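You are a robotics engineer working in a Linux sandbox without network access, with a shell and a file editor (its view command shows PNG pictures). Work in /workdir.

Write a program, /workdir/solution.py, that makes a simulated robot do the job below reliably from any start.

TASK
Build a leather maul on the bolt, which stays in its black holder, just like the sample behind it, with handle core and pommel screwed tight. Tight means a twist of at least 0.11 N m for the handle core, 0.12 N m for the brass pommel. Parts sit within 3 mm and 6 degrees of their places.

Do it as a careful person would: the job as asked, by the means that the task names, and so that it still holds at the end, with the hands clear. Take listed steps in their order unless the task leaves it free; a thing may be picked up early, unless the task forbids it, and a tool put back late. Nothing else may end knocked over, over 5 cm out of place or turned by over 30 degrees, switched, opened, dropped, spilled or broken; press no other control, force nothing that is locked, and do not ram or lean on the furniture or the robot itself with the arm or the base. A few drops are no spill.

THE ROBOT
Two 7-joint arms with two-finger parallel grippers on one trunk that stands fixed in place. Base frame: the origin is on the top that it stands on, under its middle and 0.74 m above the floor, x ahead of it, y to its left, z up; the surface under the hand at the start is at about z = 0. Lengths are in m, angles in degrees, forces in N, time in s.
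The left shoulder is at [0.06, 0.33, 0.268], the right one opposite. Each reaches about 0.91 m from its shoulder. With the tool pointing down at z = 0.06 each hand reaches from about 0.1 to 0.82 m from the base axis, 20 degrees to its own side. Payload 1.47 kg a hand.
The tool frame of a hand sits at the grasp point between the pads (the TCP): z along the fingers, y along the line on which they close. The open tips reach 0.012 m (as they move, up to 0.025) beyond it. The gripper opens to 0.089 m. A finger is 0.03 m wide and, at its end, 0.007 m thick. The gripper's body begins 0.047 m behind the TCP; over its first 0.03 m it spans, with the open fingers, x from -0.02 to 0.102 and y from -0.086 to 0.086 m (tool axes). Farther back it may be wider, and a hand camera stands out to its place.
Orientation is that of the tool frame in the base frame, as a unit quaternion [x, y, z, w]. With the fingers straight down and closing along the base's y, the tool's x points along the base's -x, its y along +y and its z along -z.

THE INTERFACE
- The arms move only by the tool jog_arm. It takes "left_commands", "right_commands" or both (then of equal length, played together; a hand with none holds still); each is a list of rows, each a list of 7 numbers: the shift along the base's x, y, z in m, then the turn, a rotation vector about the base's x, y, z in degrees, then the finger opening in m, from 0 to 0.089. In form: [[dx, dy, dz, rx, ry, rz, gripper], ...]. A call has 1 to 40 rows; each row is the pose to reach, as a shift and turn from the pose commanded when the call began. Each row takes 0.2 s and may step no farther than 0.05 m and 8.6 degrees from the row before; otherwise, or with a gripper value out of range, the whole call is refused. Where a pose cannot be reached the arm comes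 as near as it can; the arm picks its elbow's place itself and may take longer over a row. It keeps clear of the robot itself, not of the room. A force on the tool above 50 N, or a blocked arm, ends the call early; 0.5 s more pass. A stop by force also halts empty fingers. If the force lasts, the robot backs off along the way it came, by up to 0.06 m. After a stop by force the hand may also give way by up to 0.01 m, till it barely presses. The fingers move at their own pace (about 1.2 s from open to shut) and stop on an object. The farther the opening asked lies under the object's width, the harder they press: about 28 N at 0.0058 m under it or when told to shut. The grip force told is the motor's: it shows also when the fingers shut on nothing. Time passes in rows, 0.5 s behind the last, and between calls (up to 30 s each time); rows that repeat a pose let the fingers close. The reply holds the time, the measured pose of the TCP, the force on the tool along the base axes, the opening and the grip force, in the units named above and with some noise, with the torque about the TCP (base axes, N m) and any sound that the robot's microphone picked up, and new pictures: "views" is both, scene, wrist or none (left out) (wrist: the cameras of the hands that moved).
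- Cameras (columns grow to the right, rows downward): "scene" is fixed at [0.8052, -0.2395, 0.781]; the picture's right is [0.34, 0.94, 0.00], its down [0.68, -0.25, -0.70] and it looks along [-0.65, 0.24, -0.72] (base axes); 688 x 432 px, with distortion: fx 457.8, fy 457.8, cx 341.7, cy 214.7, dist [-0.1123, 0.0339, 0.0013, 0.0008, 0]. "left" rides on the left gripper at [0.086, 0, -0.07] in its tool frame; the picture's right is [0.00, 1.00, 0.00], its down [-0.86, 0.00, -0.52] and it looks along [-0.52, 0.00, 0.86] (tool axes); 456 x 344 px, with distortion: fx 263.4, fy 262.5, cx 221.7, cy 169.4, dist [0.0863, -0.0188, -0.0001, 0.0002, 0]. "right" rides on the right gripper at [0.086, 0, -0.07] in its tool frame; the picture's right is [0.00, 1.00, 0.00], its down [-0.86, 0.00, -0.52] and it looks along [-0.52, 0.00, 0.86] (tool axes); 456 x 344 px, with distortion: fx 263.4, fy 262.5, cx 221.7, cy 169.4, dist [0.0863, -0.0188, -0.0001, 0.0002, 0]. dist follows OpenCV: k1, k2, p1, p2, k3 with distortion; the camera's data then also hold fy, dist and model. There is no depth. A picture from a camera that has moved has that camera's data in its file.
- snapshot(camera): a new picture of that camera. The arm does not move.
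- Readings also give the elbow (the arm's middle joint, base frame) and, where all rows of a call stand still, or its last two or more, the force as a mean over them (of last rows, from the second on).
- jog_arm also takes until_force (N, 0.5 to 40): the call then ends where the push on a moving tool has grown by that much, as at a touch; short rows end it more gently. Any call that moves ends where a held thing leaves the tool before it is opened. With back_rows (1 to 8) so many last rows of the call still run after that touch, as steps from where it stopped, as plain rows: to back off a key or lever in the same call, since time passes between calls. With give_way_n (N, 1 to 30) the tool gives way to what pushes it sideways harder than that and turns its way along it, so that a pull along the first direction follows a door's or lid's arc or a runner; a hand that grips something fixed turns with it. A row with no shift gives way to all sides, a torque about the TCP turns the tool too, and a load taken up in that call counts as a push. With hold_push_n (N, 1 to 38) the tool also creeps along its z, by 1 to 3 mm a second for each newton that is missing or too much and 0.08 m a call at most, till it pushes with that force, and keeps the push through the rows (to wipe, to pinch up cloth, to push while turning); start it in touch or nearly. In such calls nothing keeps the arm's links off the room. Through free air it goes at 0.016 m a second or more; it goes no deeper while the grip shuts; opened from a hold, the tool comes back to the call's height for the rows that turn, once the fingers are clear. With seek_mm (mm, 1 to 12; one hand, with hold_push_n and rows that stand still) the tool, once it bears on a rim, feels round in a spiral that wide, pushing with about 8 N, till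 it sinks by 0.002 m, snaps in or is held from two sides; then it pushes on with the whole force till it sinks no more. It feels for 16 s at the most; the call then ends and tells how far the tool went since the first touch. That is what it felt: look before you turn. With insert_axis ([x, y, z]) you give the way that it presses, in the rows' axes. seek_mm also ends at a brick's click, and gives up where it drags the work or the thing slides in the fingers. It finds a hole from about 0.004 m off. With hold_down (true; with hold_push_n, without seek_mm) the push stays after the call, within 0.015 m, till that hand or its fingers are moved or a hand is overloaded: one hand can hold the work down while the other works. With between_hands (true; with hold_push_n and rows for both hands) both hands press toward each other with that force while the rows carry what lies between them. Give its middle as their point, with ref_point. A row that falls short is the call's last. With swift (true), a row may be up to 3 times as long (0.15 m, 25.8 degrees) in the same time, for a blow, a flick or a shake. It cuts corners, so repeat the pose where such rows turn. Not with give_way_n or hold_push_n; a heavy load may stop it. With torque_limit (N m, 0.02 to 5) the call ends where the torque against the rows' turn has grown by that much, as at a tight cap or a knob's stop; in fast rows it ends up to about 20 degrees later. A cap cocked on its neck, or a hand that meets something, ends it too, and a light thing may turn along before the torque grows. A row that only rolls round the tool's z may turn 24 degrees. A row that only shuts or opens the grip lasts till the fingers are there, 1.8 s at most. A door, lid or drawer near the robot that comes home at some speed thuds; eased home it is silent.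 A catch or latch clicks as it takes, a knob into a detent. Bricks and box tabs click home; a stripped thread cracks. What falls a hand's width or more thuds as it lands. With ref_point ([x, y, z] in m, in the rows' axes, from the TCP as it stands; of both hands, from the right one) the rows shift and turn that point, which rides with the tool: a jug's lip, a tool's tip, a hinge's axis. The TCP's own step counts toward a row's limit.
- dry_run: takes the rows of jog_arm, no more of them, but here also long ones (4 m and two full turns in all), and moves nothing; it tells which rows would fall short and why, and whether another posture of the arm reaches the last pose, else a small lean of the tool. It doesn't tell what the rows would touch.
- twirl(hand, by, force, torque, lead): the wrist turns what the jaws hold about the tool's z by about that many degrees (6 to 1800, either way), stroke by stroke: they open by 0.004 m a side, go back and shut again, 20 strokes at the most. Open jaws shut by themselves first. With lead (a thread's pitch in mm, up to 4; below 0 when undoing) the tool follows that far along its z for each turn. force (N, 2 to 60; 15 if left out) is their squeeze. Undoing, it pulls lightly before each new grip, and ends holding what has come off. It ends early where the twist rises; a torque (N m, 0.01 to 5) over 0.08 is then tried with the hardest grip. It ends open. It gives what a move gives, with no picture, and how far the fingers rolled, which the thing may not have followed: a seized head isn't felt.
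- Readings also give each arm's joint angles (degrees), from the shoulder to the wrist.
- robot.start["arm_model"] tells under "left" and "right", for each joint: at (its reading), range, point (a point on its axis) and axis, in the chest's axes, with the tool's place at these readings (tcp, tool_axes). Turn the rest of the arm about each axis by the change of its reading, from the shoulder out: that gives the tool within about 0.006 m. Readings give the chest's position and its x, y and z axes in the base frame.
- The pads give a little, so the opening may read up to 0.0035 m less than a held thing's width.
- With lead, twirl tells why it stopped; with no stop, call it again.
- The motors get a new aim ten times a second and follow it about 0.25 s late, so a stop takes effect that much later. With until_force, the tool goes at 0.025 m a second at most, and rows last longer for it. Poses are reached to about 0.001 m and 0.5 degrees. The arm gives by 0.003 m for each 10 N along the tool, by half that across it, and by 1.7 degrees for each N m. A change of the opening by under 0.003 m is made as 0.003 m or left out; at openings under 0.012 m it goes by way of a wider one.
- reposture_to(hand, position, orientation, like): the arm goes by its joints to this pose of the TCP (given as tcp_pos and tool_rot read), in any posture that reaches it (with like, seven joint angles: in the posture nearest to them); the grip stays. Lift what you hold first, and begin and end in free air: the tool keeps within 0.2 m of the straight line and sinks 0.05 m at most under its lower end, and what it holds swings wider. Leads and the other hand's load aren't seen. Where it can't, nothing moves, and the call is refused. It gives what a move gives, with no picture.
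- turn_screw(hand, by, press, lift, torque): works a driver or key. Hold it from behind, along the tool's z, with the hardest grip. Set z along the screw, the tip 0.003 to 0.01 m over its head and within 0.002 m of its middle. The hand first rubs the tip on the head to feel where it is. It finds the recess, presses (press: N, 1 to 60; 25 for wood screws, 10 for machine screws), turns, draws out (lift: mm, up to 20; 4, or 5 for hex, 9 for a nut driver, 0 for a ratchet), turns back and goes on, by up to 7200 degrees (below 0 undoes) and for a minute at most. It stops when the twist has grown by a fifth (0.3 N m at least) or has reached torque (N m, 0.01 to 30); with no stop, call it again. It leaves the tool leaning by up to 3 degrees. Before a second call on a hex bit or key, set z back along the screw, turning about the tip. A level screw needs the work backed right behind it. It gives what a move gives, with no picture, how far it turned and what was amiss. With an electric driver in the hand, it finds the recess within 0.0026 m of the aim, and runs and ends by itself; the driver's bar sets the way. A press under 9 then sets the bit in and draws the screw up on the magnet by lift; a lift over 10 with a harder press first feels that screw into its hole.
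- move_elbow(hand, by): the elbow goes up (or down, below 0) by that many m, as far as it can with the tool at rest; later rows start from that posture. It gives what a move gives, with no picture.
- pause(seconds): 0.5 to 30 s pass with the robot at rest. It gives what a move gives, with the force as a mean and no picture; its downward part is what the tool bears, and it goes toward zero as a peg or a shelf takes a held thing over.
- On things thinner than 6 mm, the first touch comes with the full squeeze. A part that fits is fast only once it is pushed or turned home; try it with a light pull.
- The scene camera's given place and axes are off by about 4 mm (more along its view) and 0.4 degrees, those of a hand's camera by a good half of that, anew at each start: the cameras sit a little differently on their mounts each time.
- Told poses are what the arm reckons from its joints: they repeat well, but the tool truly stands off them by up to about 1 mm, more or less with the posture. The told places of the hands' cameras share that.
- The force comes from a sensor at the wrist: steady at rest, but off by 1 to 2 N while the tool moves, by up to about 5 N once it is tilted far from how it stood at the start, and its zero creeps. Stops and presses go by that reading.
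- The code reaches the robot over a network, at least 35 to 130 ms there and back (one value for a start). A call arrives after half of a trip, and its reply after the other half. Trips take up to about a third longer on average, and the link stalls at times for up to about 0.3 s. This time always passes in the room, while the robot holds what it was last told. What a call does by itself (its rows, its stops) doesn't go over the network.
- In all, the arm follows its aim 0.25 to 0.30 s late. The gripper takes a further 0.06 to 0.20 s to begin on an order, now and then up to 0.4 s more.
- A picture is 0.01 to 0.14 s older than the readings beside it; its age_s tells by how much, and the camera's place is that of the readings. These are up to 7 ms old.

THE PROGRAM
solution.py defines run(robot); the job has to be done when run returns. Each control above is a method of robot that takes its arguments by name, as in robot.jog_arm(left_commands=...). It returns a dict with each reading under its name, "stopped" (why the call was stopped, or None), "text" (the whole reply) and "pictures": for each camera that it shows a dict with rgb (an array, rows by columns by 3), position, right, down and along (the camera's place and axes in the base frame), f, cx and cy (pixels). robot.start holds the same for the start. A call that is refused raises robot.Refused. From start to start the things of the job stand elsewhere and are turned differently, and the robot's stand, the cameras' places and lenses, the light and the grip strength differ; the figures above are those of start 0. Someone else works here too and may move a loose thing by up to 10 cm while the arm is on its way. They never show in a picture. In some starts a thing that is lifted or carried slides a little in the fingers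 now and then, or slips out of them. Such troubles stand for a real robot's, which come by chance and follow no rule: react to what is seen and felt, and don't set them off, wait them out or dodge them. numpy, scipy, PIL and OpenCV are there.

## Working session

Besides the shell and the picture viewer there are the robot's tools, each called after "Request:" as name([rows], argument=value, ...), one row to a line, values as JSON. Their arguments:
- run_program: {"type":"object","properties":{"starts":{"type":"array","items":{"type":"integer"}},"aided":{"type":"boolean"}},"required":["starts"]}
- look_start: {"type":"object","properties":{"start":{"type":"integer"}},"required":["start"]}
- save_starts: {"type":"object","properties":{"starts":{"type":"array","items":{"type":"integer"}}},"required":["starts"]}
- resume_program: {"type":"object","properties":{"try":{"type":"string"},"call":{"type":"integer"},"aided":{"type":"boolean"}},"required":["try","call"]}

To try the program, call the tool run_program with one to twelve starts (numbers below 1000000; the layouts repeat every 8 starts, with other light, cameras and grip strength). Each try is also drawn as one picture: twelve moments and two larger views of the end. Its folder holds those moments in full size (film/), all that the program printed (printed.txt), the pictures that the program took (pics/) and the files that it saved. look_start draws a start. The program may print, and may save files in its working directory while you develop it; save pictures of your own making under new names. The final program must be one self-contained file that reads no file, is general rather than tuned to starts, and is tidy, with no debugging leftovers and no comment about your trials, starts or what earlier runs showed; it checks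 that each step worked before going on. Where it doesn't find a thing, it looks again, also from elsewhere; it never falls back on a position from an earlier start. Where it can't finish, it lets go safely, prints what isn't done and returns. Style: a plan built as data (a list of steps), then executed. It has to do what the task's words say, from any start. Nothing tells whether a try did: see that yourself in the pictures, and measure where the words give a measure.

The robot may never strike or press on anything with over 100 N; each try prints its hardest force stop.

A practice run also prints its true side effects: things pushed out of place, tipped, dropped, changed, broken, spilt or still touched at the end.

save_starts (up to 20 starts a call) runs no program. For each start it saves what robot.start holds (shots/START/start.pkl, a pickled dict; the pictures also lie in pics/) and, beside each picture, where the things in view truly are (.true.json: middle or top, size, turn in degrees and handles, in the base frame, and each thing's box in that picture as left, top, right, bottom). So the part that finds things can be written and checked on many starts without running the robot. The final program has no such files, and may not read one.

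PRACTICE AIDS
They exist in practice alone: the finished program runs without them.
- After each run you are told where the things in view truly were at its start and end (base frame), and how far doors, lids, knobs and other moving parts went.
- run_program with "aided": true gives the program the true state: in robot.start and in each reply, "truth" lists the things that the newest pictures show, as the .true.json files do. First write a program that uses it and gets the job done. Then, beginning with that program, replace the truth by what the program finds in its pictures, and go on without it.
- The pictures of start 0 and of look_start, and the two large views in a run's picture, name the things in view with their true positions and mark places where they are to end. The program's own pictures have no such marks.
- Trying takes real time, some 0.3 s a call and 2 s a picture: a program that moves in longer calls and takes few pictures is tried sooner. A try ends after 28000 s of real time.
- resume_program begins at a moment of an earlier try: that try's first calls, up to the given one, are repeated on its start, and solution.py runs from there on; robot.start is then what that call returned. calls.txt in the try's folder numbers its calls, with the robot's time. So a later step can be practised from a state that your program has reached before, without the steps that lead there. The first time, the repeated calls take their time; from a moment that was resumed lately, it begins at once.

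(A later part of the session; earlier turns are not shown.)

```bash
cd /workdir && cat src/d_rig.py
```

```text
# --------------------------------------------------------------------------------------------
# Moving
# --------------------------------------------------------------------------------------------

class Mishap(Failed):
    """Something went wrong that a fresh look and another try may mend."""


class Blocked(Mishap):
    """The way that the hand chose is barred, so another try has to take another one."""


def rolls(degrees, count):
    """Rows that turn a hand clockwise about the vertical."""
    return np.outer(np.linspace(0, degrees, count + 1)[1:], [0, 0, 0, 0, 0, -1])


class Rig:
    """The robot's readings and its basic moves."""

    def __init__(self, robot):
        self.robot = robot
        self.state = dict(robot.start)
        self.opening = dict.fromkeys(HANDS, FULL_OPENING)
        self.mount = {hand: np.zeros(6) for hand in HANDS}
        self.wood = dict.fromkeys(HANDS)
        self.strays = {hand: [] for hand in HANDS}
        self.aim = {hand: (self.pos(hand), self.axes(hand)) for hand in HANDS}

    def call(self, control, **arguments):
        try:
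            reply = getattr(self.robot, control)(**arguments)
        except self.robot.Refused as refusal:
            raise Blocked(f"{control} was refused: {refusal}") from refusal
        self.state.update(reply)
        return reply["stopped"]

    def read(self, hand, name):
        return np.array(self.state[f"{hand}_{name}"], float)

    def pos(self, hand):
        return self.read(hand, "tcp_pos")

    def axes(self, hand):
        return Rotation.from_quat(self.read(hand, "tool_rot")).as_matrix()

    def joints(self, hand):
        return self.read(hand, "joint angles")

    def gap(self, hand):
        return float(self.read(hand, "finger_gap"))

    def twist(self, hand):
        """The clockwise twist with which the hand bears on what it holds."""
        return self.read(hand, "ft_torque")[2]

    def look(self, hand):
        """A picture, placed so that it agrees with the hand's own reckoning of where it is."""
        self.call("snapshot", camera=hand)
        picture = self.state["pictures"][hand]
        self.strays[hand].append(picture["position"] - self.pos(hand) - self.axes(hand) @ CAMERA_PLACE)
        view = View(picture, self.gap(hand), self.mount[hand], self.wood[hand], np.mean(self.strays[hand], axis=0))
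        self.wood[hand] = view.wood
        return view

    def jog(self, hand, steps, **options):
        """Rows of a shift and a turn; tells why the call stopped early, or None."""
        rows = [[*map(float, step), float(self.opening[hand])] for step in steps]
        stopped = self.call("jog_arm", **{f"{hand}_commands": rows}, **options)
        (pos, axes), shift = self.aim[hand], np.array(rows[-1][:3])
        self.aim[hand] = (pos + shift, Rotation.from_rotvec(rows[-1][3:6], degrees=True).as_matrix() @ axes)
        if stopped and "row's line" in stopped:
            self.aim[hand] = (pos + unit(shift) * (unit(shift) @ (self.pos(hand) - pos)), axes)
        elif stopped or "hold_push_n" in options or np.linalg.norm(pos + shift - self.pos(hand)) > 0.004:
            self.aim[hand] = (self.pos(hand), self.axes(hand))
        return stopped

    def move(self, hand, pos, axes=None, pace=0.02, **options):
        """Go straight to a pose, by `pace` metres a row at most."""
        turning = np.zeros(3)
        if axes is not None:
            turning = Rotation.from_matrix(axes @ self.aim[hand][1].T).as_rotvec(degrees=True)
        shift = pos - self.aim[hand][0]
        count = int(np.clip(np.ceil(max(np.linalg.norm(shift) / pace, np.linalg.norm(turning) / 5)), 1, 40))
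        return self.jog(hand, np.linspace(0, np.append(shift, turning), count + 1)[1:], **options)

    def set_fingers(self, hand, opening):
        if abs(opening - self.opening[hand]) > 1e-6:
            self.opening[hand] = opening
            self.jog(hand, np.zeros((2, 6)))

    def twirl(self, hand, degrees, torque):
        """Turn what the fingers hold clockwise along its thread; tells how far, and if it is tight."""
        stopped = self.call("twirl", hand=hand, by=degrees, torque=torque, lead=np.sign(degrees) * PITCH * 1000)
        self.opening[hand] = round(self.gap(hand), 4)
        self.aim[hand] = (self.pos(hand), self.axes(hand))
        return abs(float(self.state["fingers rolled"])), stopped

    def follow(self, hand, path):
        """Go through the postures, in steps short enough to keep the arm on their line."""
        posture = self.joints(hand)
        for goal in path:
            count = int(np.ceil(np.max(np.abs(goal - posture) / [40, 40, 40, 40, 40, 40, 100])))
            for joints in np.linspace(posture, goal, count + 1)[1:]:
                pos, axes = forward(hand, joints)
                stopped = self.call("reposture_to", hand=hand, position=pos[0].tolist(), like=joints.tolist(),
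                                    orientation=Rotation.from_matrix(axes[0]).as_quat().tolist())
                self.aim[hand] = (self.pos(hand), self.axes(hand)) if stopped else (pos[0], axes[0])
                if stopped:
                    raise Blocked(f"the {hand} arm was {stopped}")
            posture = goal


# --------------------------------------------------------------------------------------------
# Choosing postures
# --------------------------------------------------------------------------------------------

YAWS = np.arange(-180.0, 180.0, 5.0)
SWINGS = np.array([0.0, -15.0, 15.0, -30.0, 30.0, -45.0, 45.0])
# The hand's tilt, and where across the pads the part is pinched, in the order of preference.
GRIPS = [(tilt, share) for share in (0.5, 0.75, 0.25) for tilt in (0, -10, 10, -20, 20, -30, 30, -40, 40, 50, 60)]
SLANTS = np.vstack([0 * UP, 0.2 * round_about(6), 0.5 * round_about(8)])
LEAST_CLEARANCE, GOOD_CLEARANCE = 0.001, 0.010
TIP_HEIGHT = 0.002
CORE_HOLD = 0.085
PLAY, SQUEEZE = 0.012, 0.008


def stand_pillars(place):
    x, y = place[:2]
    return [(x + dx, y + dy, 0.030, 0.008) for dx in (-0.018, 0.018) for dy in (-0.028, 0.028)] + [
        (x, y, 0.031, SEAT)]


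def part_pillars(shape, foot):
    rod = [(*foot[:2], shape.rod[0], foot[2] + CORE_TOP)] if shape.rod else []
    return [(*foot[:2], shape.radius, foot[2] + shape.height)] + rod


def width_of(shape):
    return 2 * (shape.rod[0] if shape.rod else shape.radius)


def hold_offset(shape, tilt, share):
    """Where the foot of an upright part lies in the tool frame, held with that grip."""
    tip, lean = tip_reach(width_of(shape)), np.radians(max(abs(tilt), 0.1))
    down, side = tool_axes(0.0, tilt).T @ -UP, np.copysign(1.0, tilt)
    if shape.rod:
        return np.array([0.03 * (share - 0.5), 0.0, tip - 0.014]) + CORE_HOLD * down
    depth = min(0.65 * shape.height, 0.008) - TIP_HEIGHT
    inward = share * min(depth / np.tan(lean), 0.03 * np.cos(lean)) - (1 - share) * depth * np.tan(lean)
    return [-0.015 * side, 0.0, tip] + TIP_HEIGHT * down + inward * side * np.cross([0.0, 1.0, 0.0], down)


@dataclass
class Hold:
    """A part in a hand: its foot and its upward axis in the tool frame."""
    hand: str
    name: str
    tilt: float
    foot: np.ndarray
    up: np.ndarray
    seen: np.ndarray = None   # where the hand's camera saw the foot as the fingers closed

    @property
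    def shape(self):
        return SHAPES[self.name]

    @property
    def true(self):
        """Whether the part hangs upright and straight below the hand, where the fingers took it."""
        return self.tilt == 0 and abs(self.foot[0]) < 0.002 and self.seen is not None

    def spheres(self):
        shape = self.shape
        radius = shape.height / 2
        aside = np.cross(self.up, [0.0, 1.0, 0.0])
        rim = round_about(10) @ np.array([aside, np.cross(self.up, aside), self.up]) * (shape.radius - 0.6 * radius)
        spheres = [np.column_stack([self.foot + self.up * radius + rim, np.full(10, radius)])]
        if shape.rod:
            spheres.append(beads(self.foot + self.up * 0.02, self.foot + self.up * 0.12, 0.008, 0.012))
        return np.vstack(spheres)


@dataclass
class Reach:
    """A hand's way to a place: its pose there, and its postures there, just above and high up."""
    hand: str
    tilt: float
    yaw: float
    offset: np.ndarray
    pos: np.ndarray
    postures: np.ndarray
    clearance: float
    cost: float

    @property
    def axes(self):
        return tool_axes(self.yaw, float(self.tilt))

    def back(self, height):
        """The step back along the fingers that rises by that much."""
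        return self.axes[:, 2] * height / self.axes[2, 2]


def best_reach(space, now, shunned, place, offset, tilt, lifts, tool_spheres, yaws=YAWS, enough=0.02):
    """The best way, unlike the shunned ones, to bring the tool's point `offset` down to `place`; or None."""
    yaw, swing, flipped = (a.ravel() for a in np.meshgrid(yaws, SWINGS, [False, True]))
    axes = tool_axes(yaw, np.full(len(yaw), float(tilt)))
    pos = place - axes @ offset
    low = axes[:, None, :, 2] * lifts[0] / axes[:, None, 2:, 2]
    rise = (UP + SLANTS) * (lifts[1] - lifts[0])
    shifts = np.hstack([0 * low, low / 2, low, low + rise / 2, low + rise])
    postures = inverse(space.hand, pos[:, None] + shifts, axes[:, None], swing[:, None], flipped[:, None])
    usable = in_range(postures) & (np.abs(postures - postures[:, 2:3]).max(axis=2) < 35)
    for other in shunned:
        if other.hand == space.hand and np.linalg.norm(pos - other.pos, axis=1).min() < 0.015:
            usable[(other.tilt == tilt) & (np.abs(wrap(yaw - other.yaw)) < 15)] = False
            usable[np.abs(postures[:, 0] - other.postures[0])[:, :6].max(axis=1) < 8] = False
    effort = np.abs(postures[:, 2] - now) @ [0.2, 0.3, 0.2, 0.1, 0.1, 0.1, 0.08] + np.abs(swing)

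    def cost_of(i, clearance):
        return effort[i] + 300 * np.maximum(0.0, 1 - clearance / enough) ** 2

    choices = np.flatnonzero(usable[:, :3].all(axis=1))
    lowest = space.clearance(postures[choices, 0], tool_spheres, bench=False)
    hopes = np.where(lowest < LEAST_CLEARANCE, np.inf, cost_of(choices, lowest))
    best, limit = None, np.inf
    for hope, i in sorted(zip(hopes, choices)):
        if hope >= limit:
            break
        gaps = np.zeros(shifts.shape[1])
        gaps[usable[i]] = space.clearance(postures[i, usable[i]], tool_spheres, bench=False)
        ways = np.minimum(gaps[3:].reshape(2, -1).min(axis=0), min(*gaps[:3], enough))
        way = np.argmax(ways > ways.max() - 0.0005)
        if ways[way] >= LEAST_CLEARANCE and cost_of(i, ways[way]) < limit:
            limit = cost_of(i, ways[way])
            best = Reach(space.hand, tilt, yaw[i], offset, pos[i], postures[i, [0, 2, 3 + len(SLANTS) + way]],
                         ways[way], limit)
    return best
```

```bash
cd /workdir && cat src/b_vis.py src/c_find.py
```

```text
# --------------------------------------------------------------------------------------------
# The parts
# --------------------------------------------------------------------------------------------

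@dataclass(frozen=True)
class Shape:
    """A turned part: (radius, height) from its foot up, its bore, and a rod on top."""
    material: str
    profile: tuple
    bore: float = 0.0
    rod: tuple = None

    @property
    def radius(self):
        return max(r for r, _ in self.profile)

    @property
    def height(self):
        return self.profile[-1][1]


def ring(material, foot, top, height, bore):
    return Shape(material, ((foot / 2, 0.0), (top / 2, height)), bore / 2)


BANDS, BAND = 11, 0.0095
PLATE, SPACER, CORE, POMMEL = "brass plate", "steel spacer", "handle core", "brass pommel"
DISCS = {f"{size} mm rawhide disc": ring("rawhide", size / 1000, (size - 4) / 1000, 0.014, 0.011)
         for size in (58, 54, 50, 46, 42)}
WASHERS = {f"{colour} washer": ring(colour, 0.032, 0.032, BAND, 0.015)
           for colour in ("black", "brown", "red", "tan")}
SHAPES = {
    PLATE: ring("brass", 0.048, 0.048, 0.008, 0.0115),
    SPACER: ring("steel", 0.038, 0.038, 0.008, 0.0115),
    CORE: Shape("brass", ((0.0188, 0.0), (0.016, 0.012)), rod=(0.007, 0.116)),
    POMMEL: Shape("brass", ((0.0162, 0.0), (0.0167, 0.012), (0.015, 0.014), (0.0117, 0.0154),
                            (0.007, 0.0164), (0.0014, 0.0168))),
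    **DISCS, **WASHERS,
}
HEAD = (PLATE, *DISCS, SPACER)
SEAT, BOLT_TOP, BOLT_RADIUS, BOLT_FLAT = 0.022, 0.1185, 0.005, 0.0038
CORE_TOP, PITCH = 0.126, 0.0015
CORE_FOOT = SEAT + sum(SHAPES[name].height for name in HEAD)
GRIP_FOOT = CORE_FOOT + SHAPES[CORE].height
SAMPLE_GRIP_FOOT = GRIP_FOOT + 0.0025

# Redness, lightness and blueness against the bench (logarithms), and how much they vary.
TINTS = {
    "black": ((-0.09, -0.95, 0.20), (0.05, 0.28, 0.08)),
    "brown": ((0.21, -0.62, 0.02), (0.08, 0.25, 0.09)),
    "red": ((0.62, -0.68, 0.18), (0.15, 0.25, 0.08)),
    "tan": ((0.10, 0.10, -0.14), (0.05, 0.20, 0.07)),
    "rawhide": ((-0.04, 0.28, 0.05), (0.04, 0.16, 0.06)),
    "steel": ((-0.09, 0.15, 0.21), (0.04, 0.28, 0.06)),
    "brass": ((0.06, 0.05, -0.47), (0.09, 0.35, 0.15)),
}
EDGE_TINTS = {"black": (0.0, -1.45, 0.08), "brown": (0.35, -1.19, -0.16),
              "red": (0.95, -1.38, 0.04), "tan": (0.15, -0.29, -0.24)}


# --------------------------------------------------------------------------------------------
# Seeing
# --------------------------------------------------------------------------------------------

class View:
    """A hand camera's picture. `mount` corrects its told place and axes (camera axes)."""

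    def __init__(self, picture, opening, mount, wood=None, stray=0.0):
        self.rgb = np.asarray(picture["rgb"], np.float32)
        self.focal = np.array([picture["f"], picture.get("fy", picture["f"])])
        self.centre = np.array([picture["cx"], picture["cy"]])
        self.dist = np.asarray(picture.get("dist", np.zeros(5)), float)
        self.told_pos = np.asarray(picture["position"], float) - stray
        self.told_axes = np.column_stack([picture[k] for k in ("right", "down", "along")])
        self.tool_axes = self.told_axes @ CAMERA_AXES.T
        self.tcp = self.told_pos - self.tool_axes @ CAMERA_PLACE
        self.remount(np.zeros(6))
        self.free = self.mask_fingers(opening)
        self.remount(mount)
        self.wood = self.bench_colour() if wood is None else wood

    def bench_colour(self):
        colours, seen = self.sample(bench_grid(0.0, 0.005, ((0.05, 0.43), (-0.36, 0.36))))
        return np.median(colours[seen], axis=0)

    def tint(self, colours):
        ratio = np.log(np.maximum(colours, 4.0) / self.wood)
        return ratio - ratio[..., 1:2] * [1, 0, 1]

    def brass(self, points):
        """How much like brass the points look, from 0 to 1."""
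        colours, seen = self.sample(points)
        tint = self.tint(colours)
        return (np.clip((-tint[..., 2] - 0.18) / 0.2, 0, 1) * np.clip((0.4 - tint[..., 0]) / 0.15, 0, 1)
                * (tint[..., 1] > -1.2) * seen)

    def remount(self, mount):
        self.pos = self.told_pos + self.told_axes @ mount[:3]
        self.axes = self.told_axes @ Rotation.from_rotvec(mount[3:]).as_matrix()

    def mask_fingers(self, opening):
        tip, pad = tip_reach(opening), opening / 2
        free = np.ones(self.rgb.shape[:2], np.uint8)
        for side in (-1, 1):
            corners = np.array([(x, side * y, z) for x in (-0.017, 0.017) for y, z in (
                (pad - 0.002, tip + 0.002), (pad + 0.010, tip + 0.002),
                (pad - 0.002, -0.045), (pad + 0.030, -0.045))])
            pixels = self.project(self.tcp + corners @ self.tool_axes.T)
            cv2.fillConvexPoly(free, cv2.convexHull(np.round(pixels).astype(np.int32)), 0)
        free[[0, 1, -2, -1]] = free[:, [0, 1, -2, -1]] = 0
        return free.astype(np.float32)

    def project(self, points):
        local = (points - self.pos) @ self.axes
        depth = np.maximum(local[..., 2], 1e-4)
        x, y = np.clip(local[..., 0] / depth, -1.6, 1.6), np.clip(local[..., 1] / depth, -1.6, 1.6)
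        k1, k2, p1, p2, k3 = self.dist
        rr = x * x + y * y
        gain = 1 + rr * (k1 + rr * (k2 + rr * k3))
        bent = np.stack([x * gain + 2 * p1 * x * y + p2 * (rr + 2 * x * x),
                         y * gain + 2 * p2 * x * y + p1 * (rr + 2 * y * y)], axis=-1)
        return bent * self.focal + self.centre

    def at(self, pixels):
        """Colours at the pixels, and whether they are in sight."""
        grid = pixels.reshape(-1, pixels.shape[-2], 2).astype(np.float32)
        colours = cv2.remap(self.rgb, grid, None, cv2.INTER_CUBIC, borderMode=cv2.BORDER_REPLICATE)
        seen = cv2.remap(self.free, grid, None, cv2.INTER_NEAREST) > 0.5
        return colours.reshape(pixels.shape[:-1] + (3,)), seen.reshape(pixels.shape[:-1])

    def sample(self, points):
        return self.at(self.project(points))

    def colour(self, points):
        """The median colour over the points, or None if most are hidden."""
        colours, seen = self.sample(points)
        return np.maximum(np.median(colours[seen], axis=0), 1.0) if seen.mean() > 0.25 else None


CAMERA_PLACE = np.array([0.08565, 0.0, -0.0698])
CAMERA_AXES = np.array([[0.0, -0.8555, -0.5178], [1.0, 0.0, 0.0], [0.0, -0.5178, 0.8555]])
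BENCH = ((-0.10, 0.56), (-0.42, 0.43))
GRID = 0.001


def bench_grid(height, step=GRID, area=BENCH):
    x, y = np.meshgrid(np.arange(*area[0], step), np.arange(*area[1], step), indexing="ij")
    return np.stack([x, y, np.full_like(x, height)], axis=-1)


def round_about(count):
    angles = (np.arange(count) + 0.5) * 2 * np.pi / count
    return np.column_stack([np.cos(angles), np.sin(angles), np.zeros(count)])


def circles(foot, radii, height, count=32):
    return foot + height * UP + np.multiply.outer(radii, round_about(count))


def outline(view, shape, foot):
    """Points on the edges that the shape shows from the camera, and a step outward at each."""
    rim = round_about(48)
    (foot_r, _), (top_r, height) = shape.profile[0], shape.profile[-1]
    sight = unit(foot + UP * height / 2 - view.pos)
    aside = unit(np.cross(sight, UP))
    if len(shape.profile) > 2:
        skin = np.vstack([foot + round_about(96) * r + UP * z for r, z in shape.profile])
        outward = rim[:, :1] * aside + rim[:, 1:2] * np.cross(aside, sight)
        rays = skin - view.pos
        return skin[np.argmax(rays / (rays @ sight)[:, None] @ outward.T, axis=0)], outward
    wall = rim * height + UP * (foot_r - top_r)
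    near = rim[dot(unit(wall), unit(view.pos - foot - rim * foot_r)) > 0.15]
    edges = [(foot + near * foot_r, near)]
    if shape.rod:
        rod_r, rod_top = shape.rod
        rim = rim[(np.abs(rim @ aside) * top_r > rod_r + 0.002) | (rim @ sight < 0)]
        edges.append(rod_outline(view, foot, rod_r, height + 0.02, rod_top - 0.008))
    else:
        edges.append((foot + rim[::2] * shape.bore + UP * height, rim[::2]))
    edges.append((foot + rim * top_r + UP * height, rim))
    return np.vstack([points for points, _ in edges]), np.vstack([outward for _, outward in edges])


def rod_outline(view, foot, radius, low, high, count=16):
    aside = unit(np.cross(foot - view.pos, UP))
    outward = np.repeat([aside, -aside], count, axis=0)
    return foot + np.tile(np.linspace(low, high, count), 2)[:, None] * UP + outward * radius, outward


def edge_offsets(view, points, outward, reach):
    """How far (pixels) the picture's edges lie from the points, along which normals, how clear."""
    pixels = view.project(points)
    along = view.project(points + 1e-4 * np.cross(outward, points - view.pos)) - pixels
    flat = np.abs(outward[:, 2]) < 1e-9
    round_rim = view.project(points + 1e-4 * np.cross(outward, UP)) - pixels
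    on_rim = flat & (np.abs(dot(outward, unit(points - view.pos))) > 0.03)
    along = unit(np.where(on_rim[:, None], round_rim, along))
    normals = along[:, ::-1] * [1, -1]
    normals *= np.sign(dot(normals, view.project(points + 1e-4 * outward) - pixels) + 1e-12)[:, None]
    steps = np.arange(-reach - 1, reach + 1.01, 0.25)
    lines = pixels[:, None] + steps[:, None] * normals[:, None]
    colours, seen = view.at(lines + np.multiply.outer([-0.7, 0, 0.7], along)[:, :, None])
    colours = np.sqrt(np.maximum(colours.mean(axis=0), 0) + 10)
    slope = np.linalg.norm(colours[:, 6:] - colours[:, :-6], axis=2)
    steps = steps[3:-3]
    best = np.argmax((slope * np.exp(-0.5 * (steps / (1.2 * reach)) ** 2))[:, 1:-1], axis=1) + 1
    before, peak, after = (slope[np.arange(len(best)), best + i] for i in (-1, 0, 1))
    curve = np.minimum(before - 2 * peak + after, -1e-6)
    offsets = steps[best] + 0.25 * np.clip(0.5 * (before - after) / curve, -1.5, 1.5)
    return offsets, normals, peak ** 2 / (peak ** 2 + 0.6 ** 2), seen.all(axis=(0, 2))


@dataclass
class Fit:
    foot: np.ndarray
    score: float
    seen: float
    swell: float


def fit_outline(views, edges, foot, reaches=(3, 2, 1.5, 1.5), ways=np.eye(3)[:2]):
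    """Shift an outline, edges(view, foot), along `ways` until it lies on the pictures' edges."""
    foot, swell = np.array(foot, float), 0.0
    for reach in reaches:
        rows, offsets, weights, in_sight = [], [], [], []
        for view in views:
            points, outward = edges(view, foot)
            offset, normals, clear, seen = edge_offsets(view, points, outward, reach)
            pixels = view.project(points)
            rows.append(np.column_stack([dot(view.project(points + 1e-4 * way) - pixels, normals) * 10
                                         for way in (*ways, outward)]))
            offsets.append(offset)
            weights.append(clear * seen)
            in_sight.append(seen)
        rows, offsets, weights, in_sight = map(np.concatenate, (rows, offsets, weights, in_sight))
        damping = np.diag([0.02] * len(ways) + [0.5])
        step = np.zeros(len(ways) + 1)
        for spread in (reach, reach / 2, 0.5, 0.4):
            weighted = rows.T * (weights / (1 + ((offsets - rows @ step) / spread) ** 2))
            step = np.linalg.solve(weighted @ rows + damping, weighted @ offsets)
        foot, swell = foot + step[:-1] @ ways / 1000, step[-1] / 1000
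    misfit = offsets - rows[:, :-1] @ step[:-1]
    score = np.sum(weights * np.exp(-0.5 * (misfit / 0.7) ** 2)) / max(in_sight.sum(), 1)
    return Fit(foot, score, in_sight.mean(), swell)


def fit_shape(views, shape, foot, **options):
    return fit_outline(views, lambda view, at: outline(view, shape, at), foot, **options)


def round_things(view, area=BENCH):
    """Places (x, y) on the bench where the picture shows something round, and its radius."""
    grid = bench_grid(0.010, area=area)
    top_view, seen = view.sample(grid)
    seen &= np.linalg.norm(grid - view.pos, axis=2) < 2.4 * view.pos[2]
    top_view = cv2.GaussianBlur(np.sqrt(np.maximum(top_view, 0) + 10), None, 1.0)
    dx, dy = np.gradient(top_view, axis=(0, 1))
    power = np.sum(dx * dx + dy * dy, axis=2) + 0.15 ** 2
    even = (np.sum(dx * dx - dy * dy, axis=2) / power * seen).astype(np.float32)
    odd = (np.sum(2 * dx * dy, axis=2) / power * seen).astype(np.float32)
    radii = np.array([16, 19, 21, 23, 25, 27])
    x, y = np.mgrid[-31:32, -31:32]
    responses = []
    for radius in radii:
        band = np.exp(-0.5 * (np.hypot(x, y) - radius) ** 2)
        kernel = band / band.sum() * np.exp(2j * np.arctan2(y, x))
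        responses.append(cv2.filter2D(even, -1, kernel.real) + cv2.filter2D(odd, -1, kernel.imag))
    best = np.max(responses, axis=0)
    peaks = (best == maximum_filter(best, 21)) & (best > 0.45) & seen
    return zip(grid[peaks][:, :2], radii[np.argmax(responses, axis=0)[peaks]] * GRID)



def brass_things(view, area=BENCH):
    """Places (x, y) on the bench where the picture shows a patch of brass."""
    grid = bench_grid(0.008, 0.002, area)
    near = np.linalg.norm(grid - view.pos, axis=2) < 2.4 * view.pos[2]
    share = cv2.GaussianBlur((view.brass(grid) * near).astype(np.float32), None, 5.0)
    return grid[(share == maximum_filter(share, 21)) & (share > 0.35)][:, :2]


def tint_misfit(tint, material):
    usual, spread = TINTS[material]
    return np.linalg.norm((tint - usual) / spread)


def tint_on_bench(view, foot):
    """The tint of what lies at `foot`; None where the bench doesn't show round it."""
    top = view.colour(circles(foot, [0.0095, 0.0115, 0.0135], 0.010))
    colours, seen = view.sample(circles(foot, [0.036, 0.044, 0.052], 0.0))
    around = view.tint(colours[seen])
    around = around[np.hypot(around[:, 0], around[:, 2]) < 0.1]
    if top is None or len(around) < max(0.35 * seen.sum(), 12):
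        return None
    return view.tint(top) - [0, np.median(around[:, 1]), 0]


@dataclass(eq=False)
class Sighting:
    view: View
    name: str
    foot: np.ndarray
    score: float
    tint: np.ndarray


def bare(view, foot):
    """Whether the picture shows nothing but bench at the place."""
    colours, seen = view.sample(circles(foot, [0.002, 0.006, 0.011], 0.010))
    tint = view.tint(colours.mean(axis=1))
    return seen.all() and np.abs(tint[:, ::2]).max() < 0.035 and np.ptp(tint[:, 1]) < 0.2


def domed(view, foot):
    """Whether brass shows in the middle, as on the pommel, and not the core's steel rod."""
    return view.brass(circles(foot, [0.002, 0.004], 0.016)).mean() > 0.35


def identify(view, place, names, reaches=(3, 2, 1.5, 1.5)):
    """Which of the named parts lies at the place, if any."""
    tint = tint_on_bench(view, np.append(place, 0.0))
    best, fits = None, {}
    for name in names if tint is not None else ():
        shape = SHAPES[name]
        misfit = tint_misfit(tint, shape.material)
        if misfit > 4.5:
            continue
        if shape.profile not in fits:
            fits[shape.profile] = fit_shape([view], shape, [*place, 0.0], reaches=reaches)
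        fit = fits[shape.profile]
        if not shape.bore and domed(view, fit.foot) != (name == POMMEL):
            continue
        score = fit.score - 0.03 * misfit
        if fit.seen > 0.6 and fit.score > 0.45 and (best is None or score > best.score):
            best = Sighting(view, name, fit.foot, score, tint)
    return best


def sight_parts(view, area=BENCH):
    """All parts that the picture shows within the area."""
    found = [identify(view, place, (CORE, POMMEL, PLATE), (6, 4, 3, 2, 1.5))
             for place in brass_things(view, area)]
    for place, radius in round_things(view, area):
        names = [name for name, shape in SHAPES.items()
                 if shape.bore and abs(shape.profile[-1][0] - radius) < 0.0035]
        found.append(identify(view, place, names))
    kept = []
    for sighting in sorted(filter(None, found), key=lambda s: -s.score):
        if all(np.linalg.norm(sighting.foot - other.foot) > 0.025 for other in kept):
            kept.append(sighting)
    return kept


@dataclass(eq=False)
class Part:
    name: str
    foot: np.ndarray
    sightings: list = field(default_factory=list)

    @property
    def shape(self):
        return SHAPES[self.name]

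    @property
    def weight(self):
        return sum(s.score for s in self.sightings if s.name == self.name)

    def add(self, sighting):
        self.sightings.append(sighting)
        self.foot = sighting.foot
        self.name = max(SHAPES, key=lambda name: sum(s.score for s in self.sightings if s.name == name))


def merge(sightings):
    """The parts that the sightings add up to."""
    parts = []
    for sighting in sorted(sightings, key=lambda s: -s.score):
        part = next((p for p in parts if np.linalg.norm(p.foot - sighting.foot) < 0.025), None)
        if part is None:
            part = Part(sighting.name, sighting.foot)
            parts.append(part)
        part.add(sighting)
        part.foot = np.median([s.foot for s in part.sightings], axis=0)
    return parts


def find_holder(views):
    """Where the pictures show the bolt's bright head in the middle of a black boss, or None."""
    area, step = ((0.10, 0.42), (-0.20, 0.20)), 0.002
    grid = bench_grid(SEAT, step, area)
    x, y = np.mgrid[-16:17, -16:17] * step
    head, boss = np.hypot(x, y) < 0.010, np.abs(np.hypot(x, y) - 0.024) < 0.007
    total = np.zeros(grid.shape[:2])
    for view in views:
        colours, seen = view.sample(grid)
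        dark = ((view.tint(colours)[..., 1] < -0.45) & seen).astype(np.float32)
        light = seen - dark
        total += cv2.filter2D(dark, -1, boss / boss.sum()) ** 4 * cv2.filter2D(light, -1, head / head.sum())
    total = cv2.GaussianBlur(total, None, 1.5)
    return grid.reshape(-1, 3)[np.argmax(total)] * [1, 1, 0] if total.max() > 0.3 else None


def bolt_outline(view, top):
    shank, outward = rod_outline(view, top, BOLT_RADIUS, -0.060, -0.006)
    rim = round_about(24)
    return np.vstack([shank, top + rim * BOLT_FLAT]), np.vstack([outward, rim])


def find_bolt(views, guess):
    """The middle of the bolt's top."""
    starts = [guess + [x, y, 0] for x in (-0.004, 0, 0.004) for y in (-0.004, 0, 0.004)]
    fits = [fit_outline(views, bolt_outline, [*start[:2], BOLT_TOP], (5, 3, 2)) for start in starts]
    return fit_outline(views, bolt_outline, max(fits, key=lambda f: f.score).foot, ways=np.eye(3))


def calibrate(marks):
    """The camera's mount that brings marks, each a list of (view, place seen), to agree."""
    seen = [(i, view, view.project(place)) for i, mark in enumerate(marks) for view, place in mark]
    first = np.array([np.mean([place for _, place in mark], axis=0) for mark in marks])
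    views = {id(view): view for _, view, _ in seen}.values()
    spread = np.repeat([0.002, np.radians(0.25)], 3)
    play = np.where(first[:, 2:] > 0.05, 0.003, [0.01, 0.01, 0.0003])

    def misfit(x):
        for view in views:
            view.remount(x[:6] * spread)
        places = first + x[6:].reshape(-1, 3) * play
        pixels = np.concatenate([view.project(places[i]) - pixel for i, view, pixel in seen]) / 0.5
        return np.concatenate([x, pixels / (1 + (pixels / 2) ** 2) ** 0.25])

    best = least_squares(misfit, np.zeros(6 + first.size), max_nfev=12).x
    misfit(best)
    return best[:6] * spread


def front_of(view, feet, radius, heights):
    """Points on the side of upright cylinders that faces the camera: (..., height, 3, 3)."""
    toward = unit((view.pos - feet) * [1, 1, 0])[..., None, None, :]
    aside = np.cross(UP, toward)
    angle = np.radians([-30.0, 0.0, 30.0])[:, None]
    return (feet[..., None, None, :] + np.asarray(heights)[:, None, None] * UP
            + radius * (np.cos(angle) * toward + np.sin(angle) * aside))


def find_maul(view, area, height):
    """The foot of a finished maul's grip, found by the brass below and above it; or None."""
    length = BANDS * BAND
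    brass = [-0.010, -0.0065, -0.003, length + 0.003, length + 0.006, length + 0.009]
    other = [-0.020, -0.017, 0.003, 0.007, length - 0.007, length - 0.003]
    feet = bench_grid(height, 0.003, area).reshape(-1, 3)
    share = view.brass(front_of(view, feet, 0.017, brass + other).reshape(-1, 36, 3))
    scores = (np.minimum(share[:, :9].mean(axis=1), share[:, 9:18].mean(axis=1))
              + share[:, :18].mean(axis=1) - share[:, 18:].mean(axis=1)) / 2
    return feet[scores > scores.max() - 0.05].mean(axis=0) if scores.max() > 0.6 else None


def grip_outline(view, foot):
    return rod_outline(view, foot, 0.016, 0.005, BANDS * BAND - 0.005)


def read_grip(view, foot):
    """The washers of a grip, from its foot up."""
    heights = (np.arange(BANDS)[:, None] + np.linspace(0.3, 0.7, 5)) * BAND
    colours, _ = view.sample(front_of(view, foot, 0.016, heights.ravel()))
    tints = view.tint(colours.reshape(BANDS, -1, 3).mean(axis=1))
    return [min(WASHERS, key=lambda name: np.linalg.norm((tint - EDGE_TINTS[WASHERS[name].material])
                                                         * [1, 0.4, 1])) for tint in tints]
```

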